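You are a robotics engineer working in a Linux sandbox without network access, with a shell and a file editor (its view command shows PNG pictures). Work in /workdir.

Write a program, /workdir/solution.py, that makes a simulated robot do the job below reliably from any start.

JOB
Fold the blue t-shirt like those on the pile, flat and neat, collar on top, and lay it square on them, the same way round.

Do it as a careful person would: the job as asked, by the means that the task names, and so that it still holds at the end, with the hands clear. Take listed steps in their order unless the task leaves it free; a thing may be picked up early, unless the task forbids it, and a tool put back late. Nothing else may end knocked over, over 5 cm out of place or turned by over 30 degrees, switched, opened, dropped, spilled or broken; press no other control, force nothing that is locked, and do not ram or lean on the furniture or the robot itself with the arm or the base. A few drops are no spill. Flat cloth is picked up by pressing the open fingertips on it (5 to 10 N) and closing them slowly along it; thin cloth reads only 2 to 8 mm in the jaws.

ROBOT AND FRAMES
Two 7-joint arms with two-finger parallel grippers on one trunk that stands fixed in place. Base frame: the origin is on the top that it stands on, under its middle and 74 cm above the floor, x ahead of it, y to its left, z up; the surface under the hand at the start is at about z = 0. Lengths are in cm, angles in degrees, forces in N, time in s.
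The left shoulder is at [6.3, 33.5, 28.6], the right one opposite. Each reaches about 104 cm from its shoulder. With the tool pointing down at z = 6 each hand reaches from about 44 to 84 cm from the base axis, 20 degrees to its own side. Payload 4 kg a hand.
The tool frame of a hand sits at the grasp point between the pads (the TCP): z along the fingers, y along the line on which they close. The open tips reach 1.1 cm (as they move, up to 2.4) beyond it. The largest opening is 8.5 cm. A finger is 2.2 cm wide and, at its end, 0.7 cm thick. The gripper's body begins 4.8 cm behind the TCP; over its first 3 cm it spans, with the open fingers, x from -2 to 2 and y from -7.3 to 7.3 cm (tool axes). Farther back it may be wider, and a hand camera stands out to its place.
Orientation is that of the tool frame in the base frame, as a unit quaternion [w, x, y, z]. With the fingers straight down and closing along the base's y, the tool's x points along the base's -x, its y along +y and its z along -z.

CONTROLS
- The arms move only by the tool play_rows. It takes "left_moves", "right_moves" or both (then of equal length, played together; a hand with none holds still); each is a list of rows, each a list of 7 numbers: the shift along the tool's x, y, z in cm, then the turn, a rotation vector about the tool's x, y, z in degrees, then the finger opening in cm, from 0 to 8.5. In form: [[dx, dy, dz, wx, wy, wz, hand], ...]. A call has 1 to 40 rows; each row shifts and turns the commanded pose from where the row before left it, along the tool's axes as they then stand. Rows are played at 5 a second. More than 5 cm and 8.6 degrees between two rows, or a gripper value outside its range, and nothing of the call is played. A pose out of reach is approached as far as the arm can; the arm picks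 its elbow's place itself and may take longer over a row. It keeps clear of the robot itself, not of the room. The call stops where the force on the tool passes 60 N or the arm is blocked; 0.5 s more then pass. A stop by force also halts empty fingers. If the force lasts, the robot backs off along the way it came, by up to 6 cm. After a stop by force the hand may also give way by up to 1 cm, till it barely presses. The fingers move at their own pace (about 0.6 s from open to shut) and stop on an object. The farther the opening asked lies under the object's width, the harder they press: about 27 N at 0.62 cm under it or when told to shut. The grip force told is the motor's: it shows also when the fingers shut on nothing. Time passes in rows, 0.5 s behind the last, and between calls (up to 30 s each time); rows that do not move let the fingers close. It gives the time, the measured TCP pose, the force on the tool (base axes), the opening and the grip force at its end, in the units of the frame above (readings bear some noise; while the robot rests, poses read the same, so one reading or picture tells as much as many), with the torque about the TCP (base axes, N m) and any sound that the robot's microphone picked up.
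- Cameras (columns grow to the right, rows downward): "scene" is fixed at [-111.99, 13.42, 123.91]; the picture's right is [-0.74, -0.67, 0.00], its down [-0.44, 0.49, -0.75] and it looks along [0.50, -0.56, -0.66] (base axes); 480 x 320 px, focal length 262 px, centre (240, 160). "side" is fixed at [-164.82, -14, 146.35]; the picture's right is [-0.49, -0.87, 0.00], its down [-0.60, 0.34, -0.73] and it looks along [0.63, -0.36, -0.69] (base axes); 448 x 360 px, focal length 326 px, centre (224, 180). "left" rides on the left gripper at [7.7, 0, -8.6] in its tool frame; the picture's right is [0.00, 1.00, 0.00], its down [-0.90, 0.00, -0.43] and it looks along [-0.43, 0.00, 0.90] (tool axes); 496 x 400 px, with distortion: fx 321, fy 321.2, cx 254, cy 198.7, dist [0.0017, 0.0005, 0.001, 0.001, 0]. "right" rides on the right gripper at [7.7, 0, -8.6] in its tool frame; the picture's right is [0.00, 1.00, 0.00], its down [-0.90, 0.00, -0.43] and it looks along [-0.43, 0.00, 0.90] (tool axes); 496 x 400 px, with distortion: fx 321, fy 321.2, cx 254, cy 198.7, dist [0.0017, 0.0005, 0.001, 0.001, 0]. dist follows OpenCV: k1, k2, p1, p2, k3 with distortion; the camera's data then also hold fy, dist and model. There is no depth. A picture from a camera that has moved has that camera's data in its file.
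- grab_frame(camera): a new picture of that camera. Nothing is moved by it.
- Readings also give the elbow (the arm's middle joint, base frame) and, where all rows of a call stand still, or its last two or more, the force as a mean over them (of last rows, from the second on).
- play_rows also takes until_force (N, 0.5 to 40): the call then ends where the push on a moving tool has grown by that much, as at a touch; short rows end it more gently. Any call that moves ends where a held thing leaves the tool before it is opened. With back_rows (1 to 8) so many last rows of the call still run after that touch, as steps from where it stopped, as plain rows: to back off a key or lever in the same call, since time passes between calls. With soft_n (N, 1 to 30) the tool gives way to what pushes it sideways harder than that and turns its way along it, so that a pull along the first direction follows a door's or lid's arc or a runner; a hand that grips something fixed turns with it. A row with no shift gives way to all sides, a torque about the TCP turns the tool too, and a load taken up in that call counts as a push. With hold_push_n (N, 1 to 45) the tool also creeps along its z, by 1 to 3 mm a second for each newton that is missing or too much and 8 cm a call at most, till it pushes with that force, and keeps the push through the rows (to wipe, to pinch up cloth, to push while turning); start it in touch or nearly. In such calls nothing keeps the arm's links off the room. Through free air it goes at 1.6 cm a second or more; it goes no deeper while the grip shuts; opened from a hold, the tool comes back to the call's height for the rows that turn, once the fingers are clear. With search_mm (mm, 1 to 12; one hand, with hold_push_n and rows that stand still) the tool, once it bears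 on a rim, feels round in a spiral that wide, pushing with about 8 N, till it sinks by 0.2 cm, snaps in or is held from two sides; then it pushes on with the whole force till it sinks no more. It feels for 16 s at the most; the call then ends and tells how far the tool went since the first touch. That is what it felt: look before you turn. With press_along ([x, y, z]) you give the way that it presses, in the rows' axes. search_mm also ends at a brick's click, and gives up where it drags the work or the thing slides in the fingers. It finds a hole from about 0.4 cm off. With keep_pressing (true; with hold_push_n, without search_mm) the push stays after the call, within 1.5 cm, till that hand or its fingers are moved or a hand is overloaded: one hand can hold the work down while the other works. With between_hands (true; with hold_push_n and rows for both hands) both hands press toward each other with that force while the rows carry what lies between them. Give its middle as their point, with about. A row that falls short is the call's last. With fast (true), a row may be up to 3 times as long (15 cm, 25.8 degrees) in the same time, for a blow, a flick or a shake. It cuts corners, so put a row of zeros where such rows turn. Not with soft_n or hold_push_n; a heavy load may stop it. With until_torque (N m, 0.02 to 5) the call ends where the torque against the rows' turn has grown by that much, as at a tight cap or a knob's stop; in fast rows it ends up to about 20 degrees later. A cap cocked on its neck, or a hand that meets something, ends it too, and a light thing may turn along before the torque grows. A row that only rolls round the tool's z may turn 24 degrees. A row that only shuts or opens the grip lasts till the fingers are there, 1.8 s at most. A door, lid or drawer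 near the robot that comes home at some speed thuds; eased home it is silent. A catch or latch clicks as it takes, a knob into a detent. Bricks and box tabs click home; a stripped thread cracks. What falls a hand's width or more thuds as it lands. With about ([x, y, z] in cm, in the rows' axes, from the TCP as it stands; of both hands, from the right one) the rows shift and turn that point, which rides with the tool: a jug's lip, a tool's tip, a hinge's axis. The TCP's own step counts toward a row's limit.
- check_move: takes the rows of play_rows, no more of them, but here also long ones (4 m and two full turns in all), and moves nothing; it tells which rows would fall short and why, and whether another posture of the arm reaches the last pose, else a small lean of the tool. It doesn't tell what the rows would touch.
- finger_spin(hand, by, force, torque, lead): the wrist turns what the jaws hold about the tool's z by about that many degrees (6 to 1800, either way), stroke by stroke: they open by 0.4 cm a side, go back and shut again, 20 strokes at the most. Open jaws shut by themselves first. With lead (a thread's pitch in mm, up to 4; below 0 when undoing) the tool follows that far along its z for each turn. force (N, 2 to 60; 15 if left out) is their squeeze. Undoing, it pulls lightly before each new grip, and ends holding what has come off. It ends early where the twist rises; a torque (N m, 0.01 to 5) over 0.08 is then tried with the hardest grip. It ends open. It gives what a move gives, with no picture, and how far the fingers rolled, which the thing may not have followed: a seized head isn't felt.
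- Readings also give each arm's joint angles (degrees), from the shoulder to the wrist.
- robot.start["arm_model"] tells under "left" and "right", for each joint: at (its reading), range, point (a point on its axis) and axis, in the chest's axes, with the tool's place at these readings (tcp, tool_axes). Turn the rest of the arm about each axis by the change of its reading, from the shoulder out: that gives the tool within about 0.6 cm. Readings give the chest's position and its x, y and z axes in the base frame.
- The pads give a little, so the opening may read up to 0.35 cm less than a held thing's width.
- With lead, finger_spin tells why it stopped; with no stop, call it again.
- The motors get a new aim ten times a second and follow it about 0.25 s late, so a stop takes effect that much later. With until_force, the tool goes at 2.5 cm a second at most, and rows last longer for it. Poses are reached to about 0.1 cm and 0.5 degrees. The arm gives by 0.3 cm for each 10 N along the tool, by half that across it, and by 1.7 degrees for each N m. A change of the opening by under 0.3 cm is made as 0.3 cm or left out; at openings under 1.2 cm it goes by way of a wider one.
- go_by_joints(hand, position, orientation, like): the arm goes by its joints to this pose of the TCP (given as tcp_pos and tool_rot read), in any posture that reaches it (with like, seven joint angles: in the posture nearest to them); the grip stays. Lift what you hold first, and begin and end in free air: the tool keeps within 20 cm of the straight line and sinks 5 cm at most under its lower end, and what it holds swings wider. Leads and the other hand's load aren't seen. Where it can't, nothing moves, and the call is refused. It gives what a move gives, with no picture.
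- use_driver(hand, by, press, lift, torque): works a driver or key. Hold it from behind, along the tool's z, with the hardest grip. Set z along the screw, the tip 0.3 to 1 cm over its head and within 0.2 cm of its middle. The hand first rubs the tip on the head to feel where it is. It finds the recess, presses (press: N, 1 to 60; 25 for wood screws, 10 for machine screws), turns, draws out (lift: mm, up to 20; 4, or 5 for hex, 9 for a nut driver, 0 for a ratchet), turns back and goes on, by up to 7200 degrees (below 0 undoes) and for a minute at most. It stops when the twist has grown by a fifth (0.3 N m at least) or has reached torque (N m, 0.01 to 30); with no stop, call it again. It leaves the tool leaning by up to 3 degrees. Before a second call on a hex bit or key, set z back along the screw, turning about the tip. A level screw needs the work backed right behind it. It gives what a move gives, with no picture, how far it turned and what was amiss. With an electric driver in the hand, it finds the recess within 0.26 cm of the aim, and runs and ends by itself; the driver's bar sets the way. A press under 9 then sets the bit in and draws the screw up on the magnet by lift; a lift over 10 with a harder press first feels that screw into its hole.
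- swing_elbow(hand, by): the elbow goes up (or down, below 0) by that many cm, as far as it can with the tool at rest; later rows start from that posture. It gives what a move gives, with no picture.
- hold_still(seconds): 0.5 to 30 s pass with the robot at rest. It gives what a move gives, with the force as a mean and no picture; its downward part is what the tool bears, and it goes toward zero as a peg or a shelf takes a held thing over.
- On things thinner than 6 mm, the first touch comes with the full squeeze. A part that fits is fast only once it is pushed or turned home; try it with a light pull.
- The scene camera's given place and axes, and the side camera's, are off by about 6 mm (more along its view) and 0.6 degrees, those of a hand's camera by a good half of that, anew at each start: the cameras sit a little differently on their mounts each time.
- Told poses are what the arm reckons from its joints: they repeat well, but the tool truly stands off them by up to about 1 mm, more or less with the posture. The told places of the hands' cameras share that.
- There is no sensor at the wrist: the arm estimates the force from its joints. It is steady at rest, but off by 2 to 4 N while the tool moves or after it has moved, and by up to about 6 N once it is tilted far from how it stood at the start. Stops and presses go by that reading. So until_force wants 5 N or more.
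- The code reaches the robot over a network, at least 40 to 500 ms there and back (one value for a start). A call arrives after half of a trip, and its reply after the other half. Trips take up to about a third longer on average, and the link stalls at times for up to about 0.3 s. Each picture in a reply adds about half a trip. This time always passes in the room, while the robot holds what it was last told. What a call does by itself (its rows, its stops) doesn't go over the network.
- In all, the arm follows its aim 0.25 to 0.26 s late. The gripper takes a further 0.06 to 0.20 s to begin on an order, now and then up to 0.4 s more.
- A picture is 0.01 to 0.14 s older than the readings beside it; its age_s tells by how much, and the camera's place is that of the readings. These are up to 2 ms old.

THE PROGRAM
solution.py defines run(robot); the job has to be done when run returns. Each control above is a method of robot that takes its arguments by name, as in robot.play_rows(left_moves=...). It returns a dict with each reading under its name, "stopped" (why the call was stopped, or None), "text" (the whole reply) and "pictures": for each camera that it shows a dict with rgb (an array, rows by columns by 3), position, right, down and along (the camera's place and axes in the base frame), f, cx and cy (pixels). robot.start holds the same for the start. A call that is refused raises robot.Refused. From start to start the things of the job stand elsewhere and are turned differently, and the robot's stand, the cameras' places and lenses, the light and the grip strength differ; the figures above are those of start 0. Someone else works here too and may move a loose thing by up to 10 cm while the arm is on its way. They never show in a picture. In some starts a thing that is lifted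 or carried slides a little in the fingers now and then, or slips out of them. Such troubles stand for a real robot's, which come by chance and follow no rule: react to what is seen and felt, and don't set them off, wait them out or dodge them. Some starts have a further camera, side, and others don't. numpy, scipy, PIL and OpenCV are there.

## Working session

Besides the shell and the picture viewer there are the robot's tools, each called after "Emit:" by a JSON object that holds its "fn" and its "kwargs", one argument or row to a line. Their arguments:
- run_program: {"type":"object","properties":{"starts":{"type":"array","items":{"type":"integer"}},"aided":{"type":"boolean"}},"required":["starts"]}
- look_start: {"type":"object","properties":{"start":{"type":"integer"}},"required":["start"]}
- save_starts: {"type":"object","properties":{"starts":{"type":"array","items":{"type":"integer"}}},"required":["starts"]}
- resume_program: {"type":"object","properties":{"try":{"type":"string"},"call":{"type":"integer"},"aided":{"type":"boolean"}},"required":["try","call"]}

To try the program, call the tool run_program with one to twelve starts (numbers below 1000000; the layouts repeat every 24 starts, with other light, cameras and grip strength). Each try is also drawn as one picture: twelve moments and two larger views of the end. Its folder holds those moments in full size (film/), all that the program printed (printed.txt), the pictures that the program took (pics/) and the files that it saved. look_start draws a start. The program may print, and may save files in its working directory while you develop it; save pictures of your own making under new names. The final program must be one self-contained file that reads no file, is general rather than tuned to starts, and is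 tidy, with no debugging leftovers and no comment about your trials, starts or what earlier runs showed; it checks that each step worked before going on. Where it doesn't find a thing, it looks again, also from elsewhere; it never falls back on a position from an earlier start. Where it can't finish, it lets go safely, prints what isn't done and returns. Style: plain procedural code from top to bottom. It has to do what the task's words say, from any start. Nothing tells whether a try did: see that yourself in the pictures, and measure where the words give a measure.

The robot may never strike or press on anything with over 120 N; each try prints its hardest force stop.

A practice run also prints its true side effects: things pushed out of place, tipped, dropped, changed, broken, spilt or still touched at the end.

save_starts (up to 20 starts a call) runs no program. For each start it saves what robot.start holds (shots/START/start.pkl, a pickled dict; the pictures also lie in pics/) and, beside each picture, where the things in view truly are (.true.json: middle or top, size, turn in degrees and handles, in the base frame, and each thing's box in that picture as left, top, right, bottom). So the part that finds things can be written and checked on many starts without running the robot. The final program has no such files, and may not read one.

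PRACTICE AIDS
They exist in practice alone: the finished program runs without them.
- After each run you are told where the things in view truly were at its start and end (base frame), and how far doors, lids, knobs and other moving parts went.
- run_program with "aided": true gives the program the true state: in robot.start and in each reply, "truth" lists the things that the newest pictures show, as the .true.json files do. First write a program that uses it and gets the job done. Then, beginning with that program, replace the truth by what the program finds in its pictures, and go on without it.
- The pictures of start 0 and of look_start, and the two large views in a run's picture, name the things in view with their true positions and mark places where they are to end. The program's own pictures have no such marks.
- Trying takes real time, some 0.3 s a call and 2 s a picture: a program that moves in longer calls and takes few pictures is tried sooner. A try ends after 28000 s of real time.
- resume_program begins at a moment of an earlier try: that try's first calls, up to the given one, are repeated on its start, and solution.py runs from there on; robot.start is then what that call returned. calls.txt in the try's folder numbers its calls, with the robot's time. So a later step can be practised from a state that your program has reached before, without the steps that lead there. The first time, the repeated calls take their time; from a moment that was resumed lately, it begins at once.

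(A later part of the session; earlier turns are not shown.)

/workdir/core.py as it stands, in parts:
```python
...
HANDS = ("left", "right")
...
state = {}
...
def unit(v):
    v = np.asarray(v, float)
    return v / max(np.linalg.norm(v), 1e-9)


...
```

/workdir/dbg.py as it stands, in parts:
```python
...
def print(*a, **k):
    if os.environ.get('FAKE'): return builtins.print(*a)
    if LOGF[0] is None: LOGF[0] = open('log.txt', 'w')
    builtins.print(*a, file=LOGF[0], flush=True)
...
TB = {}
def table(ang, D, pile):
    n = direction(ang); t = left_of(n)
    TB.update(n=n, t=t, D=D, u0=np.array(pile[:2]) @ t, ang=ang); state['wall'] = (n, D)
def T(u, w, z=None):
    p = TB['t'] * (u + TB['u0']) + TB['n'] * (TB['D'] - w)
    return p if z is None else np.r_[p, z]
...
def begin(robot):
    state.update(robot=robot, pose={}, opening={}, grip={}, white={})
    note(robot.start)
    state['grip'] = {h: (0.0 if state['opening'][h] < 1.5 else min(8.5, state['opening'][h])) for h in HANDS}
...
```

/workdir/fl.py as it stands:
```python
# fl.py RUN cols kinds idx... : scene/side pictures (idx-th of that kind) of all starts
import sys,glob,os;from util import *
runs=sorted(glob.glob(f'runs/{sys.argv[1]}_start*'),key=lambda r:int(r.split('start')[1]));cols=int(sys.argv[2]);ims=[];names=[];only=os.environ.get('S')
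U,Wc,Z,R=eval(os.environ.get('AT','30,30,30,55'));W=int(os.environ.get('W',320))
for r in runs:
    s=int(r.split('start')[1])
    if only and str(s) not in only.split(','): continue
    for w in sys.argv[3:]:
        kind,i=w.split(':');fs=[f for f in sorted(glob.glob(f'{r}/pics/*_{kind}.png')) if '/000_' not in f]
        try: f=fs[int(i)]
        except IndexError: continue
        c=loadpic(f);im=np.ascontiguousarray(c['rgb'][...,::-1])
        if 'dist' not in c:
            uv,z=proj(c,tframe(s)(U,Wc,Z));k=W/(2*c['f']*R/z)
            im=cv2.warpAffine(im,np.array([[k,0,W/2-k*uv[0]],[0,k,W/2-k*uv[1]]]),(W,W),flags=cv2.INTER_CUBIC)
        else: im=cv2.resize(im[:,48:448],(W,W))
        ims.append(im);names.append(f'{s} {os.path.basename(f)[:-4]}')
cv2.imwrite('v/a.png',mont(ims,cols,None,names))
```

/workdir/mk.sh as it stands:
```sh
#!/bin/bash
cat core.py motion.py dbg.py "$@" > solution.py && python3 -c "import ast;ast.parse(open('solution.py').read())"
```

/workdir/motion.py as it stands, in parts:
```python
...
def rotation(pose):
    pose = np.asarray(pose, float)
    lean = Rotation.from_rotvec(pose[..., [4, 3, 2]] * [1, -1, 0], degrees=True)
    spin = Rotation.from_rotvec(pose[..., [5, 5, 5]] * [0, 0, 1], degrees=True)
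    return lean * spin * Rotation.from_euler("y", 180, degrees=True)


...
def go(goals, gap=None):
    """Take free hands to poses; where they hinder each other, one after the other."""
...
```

View /workdir/v/b.png

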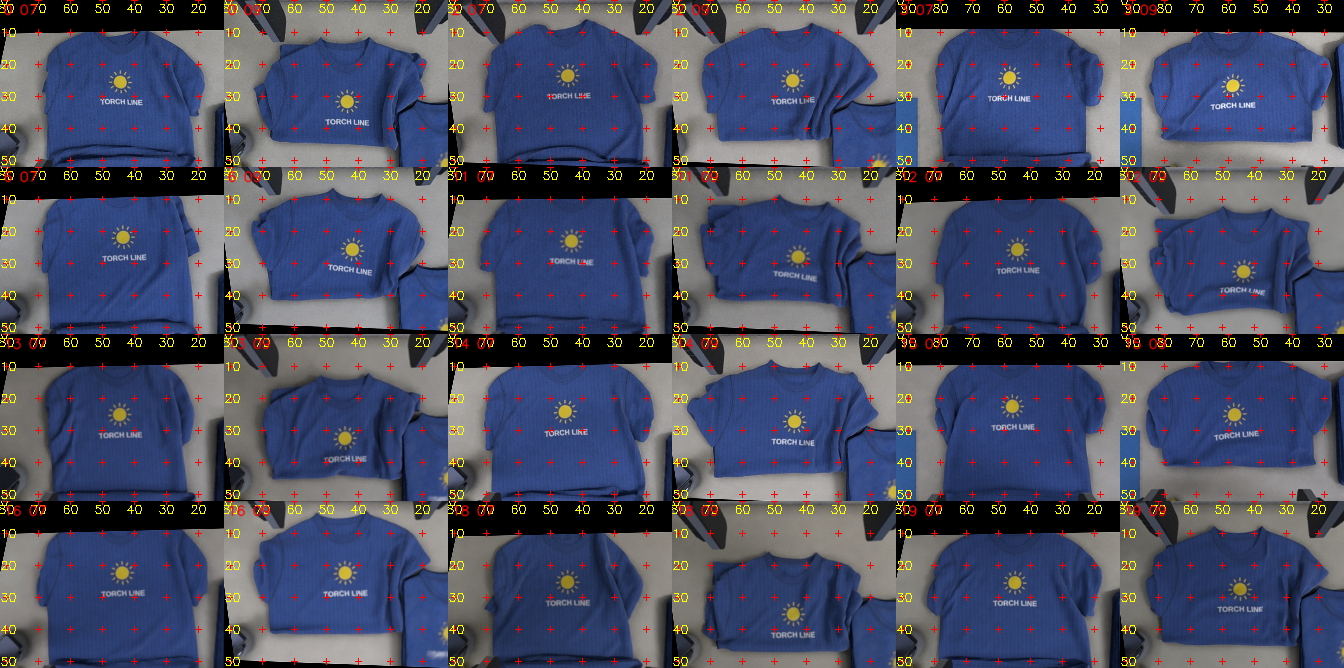

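View /workdir/v/a.png

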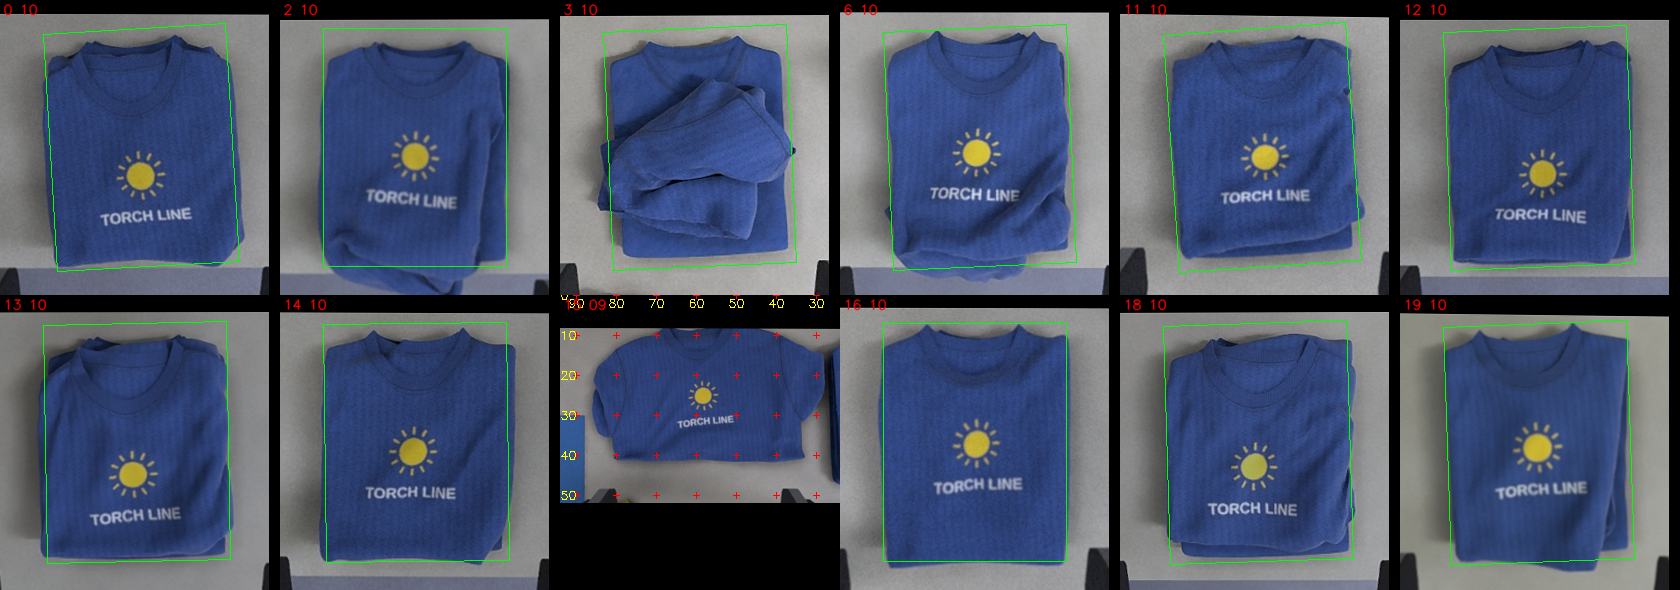

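```bash
cd /workdir
S=12,14,16,19,0,13 AT=13,45,24,28 W=270 python3 fl.py 029 6 scene:2 side:0; for s in 12 14 16 19 0; do echo $s; grep -A24 "\* shirt" runs/029_start$s/log.txt | grep -E "own|play" | cut -c1-150 | sed -n 3,8p; done
```

```text
12
[1055s t=130.6] play  l:[14.7, 42.0, 45.4] [27, -55, 217] Fz-2.8 o0.6 r:[12.5, 60.2, 46.8] [-2, -11, 226] Fz-0.7 o0.76
   own [[17.6, 36.5, 30.5], [9.2, 33.1, 9.2], [18.8, 47.7, 4.5], [15.9, 47.1, 26.4]] neck [9.1, 33.9, 32.7] open 0.08 top 46.8
   own [[17.7, 36.5, 30.6], [8.6, 33.0, 9.3], [18.8, 47.7, 4.5], [15.9, 47.2, 26.4]] neck [9.4, 34.0, 32.6] open 0.08 top 46.8
[1190s t=137.9] play  l:[27.7, 42.3, 8.0] [5, -29, 223] Fz2.4 o0.52 r:[26.1, 60.4, 8.1] [-10, -2, 228] Fz3.2 o0.72
[1230s t=141.1] play  l:[28.9, 41.4, 17.9] [5, -29, 223] Fz-1.3 o3.0 r:[25.7, 59.9, 18.0] [-10, -2, 228] Fz-0.6 o3.04
[1232s t=143.4] play  l:[65.0, 19.7, 38.3] [0, 0, 133] Fz-0.3 o8.48 r:[25.7, 59.9, 18.0] [-10, -2, 228] Fz-0.7 o3.04
14
[1005s t=128.0] play  l:[13.2, 39.5, 45.4] [47, -46, 226] Fz-1.8 o0.43 r:[11.0, 60.0, 47.1] [-2, -11, 226] Fz0.1 o0.65
   own [[12.3, 36.1, 31.9], [10.7, 34.0, 10.5], [17.0, 44.6, 4.4], [14.3, 44.0, 26.9]] neck [10.2, 30.7, 32.8] open 0.08 top 47.1
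   own [[12.5, 36.2, 31.9], [11.1, 33.9, 10.4], [17.0, 44.6, 4.4], [14.3, 44.0, 26.9]] neck [10.4, 30.7, 32.8] open 0.08 top 47.1
[1150s t=135.6] play  l:[27.7, 39.9, 7.7] [26, -25, 226] Fz0.3 o0.43 r:[26.0, 60.5, 8.0] [-10, -2, 226] Fz2.2 o0.65
[1194s t=138.8] play  l:[31.2, 39.9, 17.6] [26, -25, 226] Fz0.4 o3.05 r:[29.3, 60.5, 18.0] [-11, -2, 226] Fz0.2 o3.05
[1197s t=141.6] play  l:[64.3, 20.0, 38.4] [0, 0, 136] Fz-0.9 o8.52 r:[29.3, 60.5, 18.0] [-11, -2, 226] Fz0.4 o3.05
16
[1100s t=136.8] play  l:[12.4, 31.7, 45.3] [42, -42, 225] Fz-2.3 o0.48 r:[11.0, 54.8, 47.3] [-2, -11, 225] Fz-1.4 o0.68
   own [[9.2, 32.6, 36.0], [10.6, 32.7, 6.5], [17.7, 36.2, 4.1], [14.6, 38.5, 27.2]] neck [9.2, 24.4, 33.1] open 0.09 top 46.9
   own [[9.2, 32.6, 36.0], [10.5, 32.6, 6.5], [17.7, 36.2, 4.1], [14.8, 38.4, 27.2]] neck [8.9, 24.5, 33.0] open 0.08 top 46.9
[1254s t=145.5] play  l:[26.9, 31.4, 7.8] [17, -17, 225] Fz-0.2 o0.48 r:[25.9, 55.4, 7.9] [-6, -6, 225] Fz0.8 o0.64
[1289s t=148.2] play  l:[28.1, 31.4, 17.8] [17, -17, 225] Fz-0.9 o3.0 r:[25.8, 54.9, 17.9] [-6, -6, 225] Fz-1.5 o3.04
[1291s t=150.8] play  l:[63.7, 20.1, 38.3] [0, 0, 135] Fz0.0 o8.52 r:[25.8, 54.9, 17.9] [-6, -6, 225] Fz-1.7 o3.04
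19
[1168s t=139.6] play  l:[15.0, 35.1, 45.6] [43, -41, 227] Fz-0.6 o0.44 r:[11.9, 57.8, 46.8] [-2, -11, 226] Fz-1.1 o0.48
   own [[12.8, 30.7, 35.5], [13.3, 33.0, 8.1], [18.4, 37.9, 4.2], [15.6, 41.9, 26.4]] neck [11.7, 26.3, 34.4] open 0.09 top 46.0
   own [[13.0, 30.7, 35.5], [13.7, 33.0, 8.1], [18.4, 37.9, 4.2], [15.6, 41.9, 26.4]] neck [12.2, 26.2, 34.5] open 0.09 top 46.0
[1288s t=147.6] play  l:[27.8, 36.0, 7.7] [22, -21, 227] Fz-0.6 o0.44 r:[25.6, 58.6, 7.9] [-10, -3, 227] Fz1.5 o0.48
[1313s t=150.2] play  l:[29.3, 36.0, 17.7] [22, -21, 227] Fz-1.3 o3.04 r:[25.3, 58.2, 17.9] [-10, -3, 227] Fz-1.2 o2.99
[1315s t=152.8] play  l:[64.7, 20.0, 38.3] [0, 0, 137] Fz-0.5 o8.51 r:[25.3, 58.2, 17.8] [-11, -3, 227] Fz-0.2 o2.99
0
[974s t=131.5] play  l:[13.0, 42.5, 45.6] [41, -52, 223] Fz-0.5 o0.65 r:[10.1, 62.2, 47.1] [-2, -11, 228] Fz-1.8 o0.56
   own [[11.7, 38.1, 36.2], [9.1, 37.2, 4.8], [16.4, 47.9, 4.2], [13.5, 51.7, 27.1]] neck [7.7, 35.6, 34.5] open 0.08 top 47.0
   own [[11.8, 38.2, 36.3], [9.9, 37.1, 4.8], [16.4, 47.9, 4.2], [12.9, 51.7, 27.0]] neck [7.9, 35.5, 34.5] open 0.08 top 47.0
[1162s t=139.7] play  l:[27.2, 43.4, 7.7] [17, -27, 226] Fz1.3 o0.65 r:[24.8, 62.9, 8.1] [-10, -3, 229] Fz0.7 o0.56
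[1201s t=142.1] play  l:[28.8, 42.9, 17.6] [16, -27, 226] Fz-0.1 o3.04 r:[24.5, 62.5, 18.0] [-10, -3, 229] Fz-0.8 o3.04
[1208s t=144.6] play  l:[64.5, 19.9, 38.2] [0, 0, 136] Fz0.8 o8.51 r:[24.5, 62.5, 18.1] [-11, -3, 229] Fz-0.3 o3.04
```

View /workdir/v/a.png

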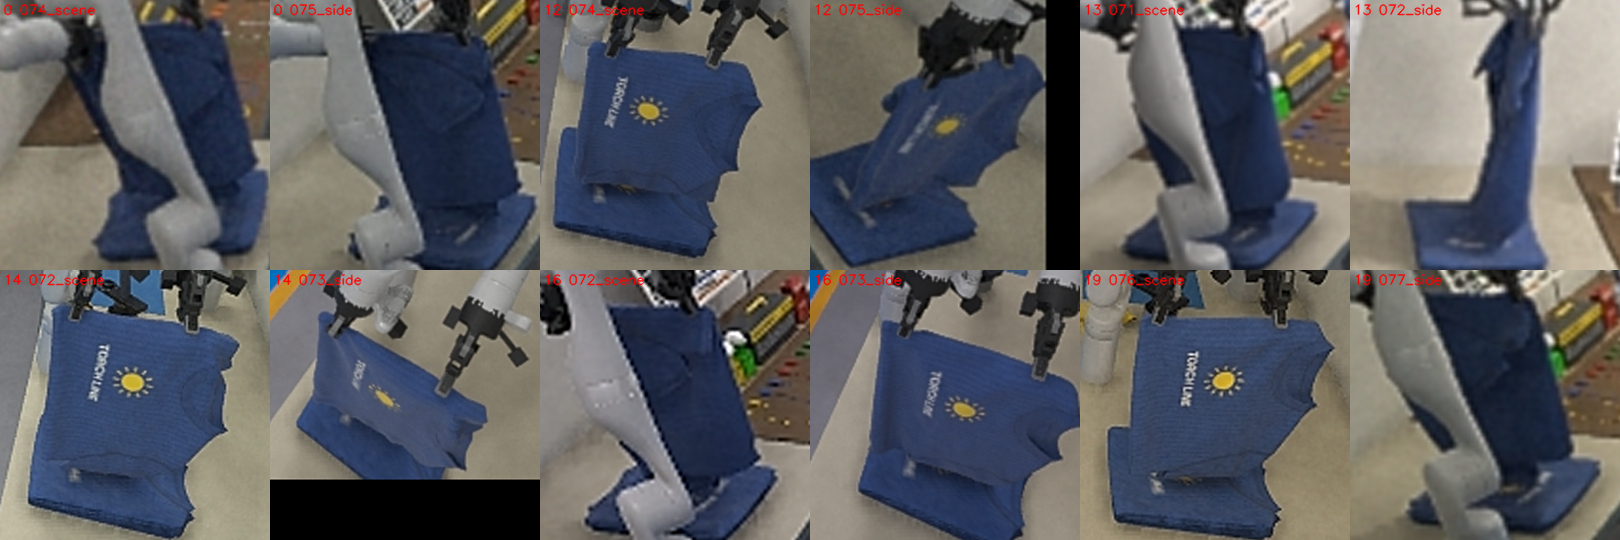

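```bash
cd /workdir && cat > e10.py <<'E'

@guarded
def run(robot):
    begin(robot); state['grip']={h:8.5 for h in HANDS}
    table(45.0,45.0,[53.4,-58.2])
    for yaw in (45,135,225,315):
      for lean,gap in ((0,0.0),(0,4.0),(20,4.0)):
        p=np.r_[T(60,42,12),lean*TB['t'],yaw]
        try: go({'left':p},gap)
        except Trouble as e: print('go',e);continue
        d=unit(np.r_[-p[:2],0]);r=rotation(state['pose']['left']).inv().apply(d*.5)
        out=robot.check_move(left_moves=[[*r,0,0,0,gap]]*34)
        print('RES',yaw,lean,gap,round(np.linalg.norm(p[:2]),1),out['text'][:170].replace('\n',' '))
E
./mk.sh e10.py
```

```text
(no output)
```

Emit:
{"fn": "run_program", "kwargs": {
  "starts": [0],
  "aided": true
}}

```text
start 0: the program ran to its end; ended at 18 s after 21 calls; force stops 0; side effects: none; picture: runs/030_start0/film.png
truly, at the start (base frame, cm): blue t-shirt middle [32.8, -20.2, 3.3], its own corners (two of the hem, then the upper outer ends) [[40.0, -40.8, 0.2], [12.1, -16.6, 0.2], [34.7, -7.3, 0.1], [42.3, -17.0, 0.1]], the middle of its top edge [35.7, -17.9, 7.3], 25% lying open; folded blue t-shirt middle [53.4, -58.2, 2.9], turned -44.0 degrees; folded blue t-shirt middle [54.3, -56.6, 0.9], turned -46.0 degrees
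truly, at the end (base frame, cm): blue t-shirt middle [32.8, -20.2, 3.3], its own corners (two of the hem, then the upper outer ends) [[40.0, -40.8, 0.2], [12.1, -16.6, 0.2], [34.7, -7.3, 0.1], [42.3, -17.0, 0.1]], the middle of its top edge [35.7, -17.9, 7.3], 25% lying open; duster middle [-10.6, -12.3, 1.7], its own corners [[-10.7, -4.7, 0.1], [-3.1, -5.6, 1.1], [-14.5, -18.3, 0.1], [-21.3, -11.6, 0.1]], 24% lying open; folded blue t-shirt middle [53.4, -58.2, 2.9], turned -44.0 degrees; folded blue t-shirt middle [54.3, -56.6, 0.9], turned -46.0 degrees
```

```bash
cd /workdir && grep -E "RES|^go|Error" runs/030_start0/log.txt; grep -B6 -A2 "stopped in row 28" runs/029_start15/log.txt | head -12 | cut -c1-330
```

```text
RES 45 0 0.0 19.1 left hand would fall short: row 27, 28, 29, 30, 31, 32, 33, 34 (row 27: the arm would meet the robot's body; short by 0.5 cm and 0.0 degrees; no clear posture reaches the
RES 45 0 4.0 19.1 left hand would fall short: row 27, 28, 29, 30, 31, 32, 33, 34 (row 27: the arm would meet the robot's body; short by 0.5 cm and 0.0 degrees; no clear posture reaches the
RES 45 20 4.0 19.1 left hand would fall short: row 29, 30, 31, 32, 33, 34 (row 29: the arm would meet the robot's body; short by 0.5 cm and 0.0 degrees; no clear posture reaches the last po
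RES 135 0 0.0 19.1 left hand would fall short: row 29, 30, 31, 32, 33, 34 (row 29: the arm would meet the robot's body; short by 0.5 cm and 0.0 degrees; no clear posture reaches the last po
RES 135 0 4.0 19.1 left hand would fall short: row 29, 30, 31, 32, 33, 34 (row 29: the arm would meet the robot's body; short by 0.5 cm and 0.0 degrees; no clear posture reaches the last po
RES 135 20 4.0 19.1 left hand would fall short: row 33, 34 (row 33: the arm would meet the robot's body; short by 0.4 cm and 0.0 degrees; no clear posture reaches the last pose from here)
RES 225 0 0.0 19.1 left hand would fall short: row 28, 29, 30, 31, 32, 33, 34 (row 28: the arm would meet the robot's body; short by 0.5 cm and 0.0 degrees; no clear posture reaches the las
RES 225 0 4.0 19.1 left hand would fall short: row 27, 28, 29, 30, 31, 32, 33, 34 (row 27: the arm would meet the robot's body; short by 0.5 cm and 0.0 degrees; no clear posture reaches the
RES 225 20 4.0 19.1 left hand would fall short: row 29, 30, 31, 32, 33, 34 (row 29: the arm would meet the robot's body; short by 0.5 cm and 0.0 degrees; no clear posture reaches the last po
RES 315 0 0.0 19.1 left hand would fall short: row 29, 30, 31, 32, 33, 34 (row 29: the arm would meet the robot's body; short by 0.5 cm and 0.0 degrees; no clear posture reaches the last po
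RES 315 0 4.0 19.1 left hand would fall short: row 29, 30, 31, 32, 33, 34 (row 29: the arm would meet the robot's body; short by 0.5 cm and 0.0 degrees; no clear posture reaches the last po
RES 315 20 4.0 19.1 left hand would fall short: row 29, 30, 31, 32, 33, 34 (row 29: the arm would meet the robot's body; short by 0.5 cm and 0.0 degrees; no clear posture reaches the last po
[1190s t=160.6] play  l:[10.0, 29.2, 46.0] [-22, -75, 167] Fz0.4 o0.27 r:[6.6, 33.8, 47.0] [37, 27, 171] Fz-0.5 o0.23
      J [54, 53, -2, 41, -77, 52, -8] dE1 c18 [-39, 1, 41, 93, -43, 105, 66] dE0 c18 lerr0 w35 rerr2 w58
   own [[5.1, 23.0, 10.8], [32.4, 35.7, 0.2], [29.3, 34.0, 1.8], [11.8, 24.8, 28.5]] neck [5.7, 27.4, 16.1] open 0.12 top 46.6
   own [[4.8, 22.8, 10.8], [32.5, 35.7, 0.2], [29.3, 34.0, 1.8], [11.8, 24.9, 28.5]] neck [6.0, 27.4, 16.1] open 0.12 top 46.6
   plan left [18, 18, 18, 21, 22, 21, 19, 19, 17, 16, 15, 15, 14, 15] worst [-2.2, 29.4, 30.4] [ -6. -84. 178.]
   plan right [18, 17, 17, 17, 19, 18, 19, 16, 17, 17, 16, 16, 15, 16] worst [-5.8, 33.6, 31.7] [ 38.  32. 169.]
[1371s t=168.7] play stopped in row 28 (right hand): the force on the tool passed its limit at 66 N (the readings are from after the stop); the commanded pose is now the measured one l:[27.0, 28.9, 6.8] [-31, -55, 165] Fz1.3 o0.23 r:[23.0, 34.4, 7.7] [41, 51, 157] Fz9.8 o0.2
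      J [41, 68, -5, 72, -78, 58, 30] dE2 c10 [-55, 62, 26, 142, -66, 77, 136] dE13 c29 lerr0 w28 rerr7 w37
Traceback (most recent call last):
--
    ~~~~~~^^^^^^^^^^^^^^^^^^^^^^^^^^^
  File "solution.py", line 638, in travel
```

```bash
cd /workdir && for s in 0 11 12 13 14 16 18 19; do echo $s $(grep " own " runs/029_start$s/log.txt | tail -1); done; cat hmap.py; sed -n 1,27p xl.py; S=16,14,0,19 K=7 python3 res.py 029 4 end:0
```

```text
0 own [[23.3, 36.8, 4.1], [9.7, 37.0, 4.1], [16.4, 47.9, 4.0], [11.7, 51.2, 5.4]] neck [15.5, 35.1, 5.6] open 0.29 top 9.2
11 own [[14.3, 31.2, 4.3], [3.5, 27.8, 4.1], [17.3, 43.7, 4.7], [10.3, 40.0, 4.8]] neck [12.9, 28.9, 5.0] open 0.26 top 9.1
12 own [[20.3, 37.0, 4.2], [6.4, 32.2, 4.1], [19.0, 47.6, 4.0], [11.0, 46.6, 5.0]] neck [15.0, 33.5, 6.5] open 0.25 top 9.3
13 own [[17.7, 33.9, 4.1], [11.1, 28.8, 4.1], [17.5, 41.1, 4.0], [11.0, 43.7, 4.9]] neck [14.1, 28.4, 6.6] open 0.26 top 9.9
14 own [[14.3, 36.7, 4.1], [7.1, 34.3, 4.5], [17.0, 44.5, 4.0], [12.0, 43.6, 4.4]] neck [14.5, 30.8, 4.1] open 0.29 top 9.2
16 own [[18.2, 31.4, 5.0], [9.6, 32.3, 4.5], [17.7, 36.0, 4.0], [13.0, 36.8, 5.5]] neck [13.5, 24.4, 4.1] open 0.3 top 7.8
18 own [[18.2, 36.3, 4.1], [7.0, 31.2, 4.1], [16.8, 45.2, 4.0], [9.0, 45.9, 5.5]] neck [13.7, 31.9, 6.6] open 0.26 top 9.5
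19 own [[17.2, 32.6, 4.1], [12.0, 32.8, 4.5], [18.4, 38.0, 4.0], [9.4, 42.4, 6.5]] neck [16.1, 26.9, 4.1] open 0.27 top 10.7
# hmap.py RUN u0 u1 w0 w1 zbase groups(comma lists of picture numbers)
import sys,glob
from util import *
run=sorted(glob.glob(f'runs/{sys.argv[1]}*'))[-1];s=int(run.split('start')[1]);u0,u1,w0,w1,zb=map(float,sys.argv[2:7])
k=8;out=[]
for grp in sys.argv[7:]:
    cams=[loadpic(glob.glob(f'{run}/pics/{int(n):03d}_*.png')[0]) for n in grp.split(',')]
    zs=np.arange(zb-0.5,zb+8,0.2);vol=[];rgbs=[]
    for z in zs:
        ims=[tortho(c,s,z,u0,u1,w0,w1,k,False).astype(np.float32) for c in cams]
        g=[np.log(i.sum(2)+20) for i in ims];g=[cv2.GaussianBlur(a,(0,0),1.2)-cv2.GaussianBlur(a,(0,0),10) for a in g]
        g=[a/np.sqrt(cv2.GaussianBlur(a*a,(0,0),6)+1e-4) for a in g]
        vol.append(cv2.GaussianBlur(np.var(g,0),(0,0),7));rgbs.append(np.median(ims,0))
    vol=np.array(vol);i=vol.argmin(0);h=cv2.medianBlur(zs[i].astype(np.float32),5)-zb
    rgb=np.take_along_axis(np.array(rgbs),i[None,...,None],0)[0].astype(np.uint8)
    blue=(rgb[...,0].astype(int)-rgb[...,2]>15)
    col=cv2.applyColorMap(np.clip(h/7*255,0,255).astype(np.uint8),cv2.COLORMAP_TURBO);col[~blue]//=4
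    for y in range(16,h.shape[0],28):
        for x in range(14,h.shape[1],32):
            if blue[y,x]: cv2.putText(col,f'{h[y,x]:.1f}',(x-12,y+4),0,.38,(0,0,0))
    print(np.percentile(h[blue],[5,25,50,75,95]).round(1));out+=[rgb,col]
cv2.imwrite('v/a.png',mont(out,4))


def grasp_line(pl, pr, gap=4.0):
    along = heading(pl - pr); g = {}
    for h, p in (('left', pl), ('right', pr)):
        g[h] = level_pose(h, np.r_[p, 0], along + np.arange(-360, 541, 180), g.get('left'))
    go({h: moved(g[h], [0, 0, 10]) for h in HANDS}, gap)
    pinch(g, gap)
    return g

def overview(u=40, w=22, yaws=None):
    pr = view_pose('right', T(u, w), 55, yaws)
    pl = np.r_[T(66, 20, 38), 0, 0, state['pose']['left'][5]]
    go({'left': pl, 'right': pr}, 8.5)
    snap('right', 'scene', 'side')
NONE = np.zeros(2)

def stereo(u, w, z=0, yaw=225):
    for du, dw in ((-10, 0), (-3, 4), (3, -3), (10, 1)):
        p = view_pose('right', T(u, w + 3), 44 + z, [yaw])
        p[:2] += T(du, dw) - T(0, 0)
        travel({'right': [p]}, {'right': 8.5}, 9); picture('right')

def press(u, w, surface=0, yaw=225, h=0.6):
    p = np.r_[T(u, w, surface + TIP + h), 0, 0, yaw]
    travel({'right': [moved(p, [0, 0, 8]), moved(p, [0, 0, 2]), p]}, None, 5)
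    travel({'right': [moved(p, [0, 0, 8])]}, None, 5)
```

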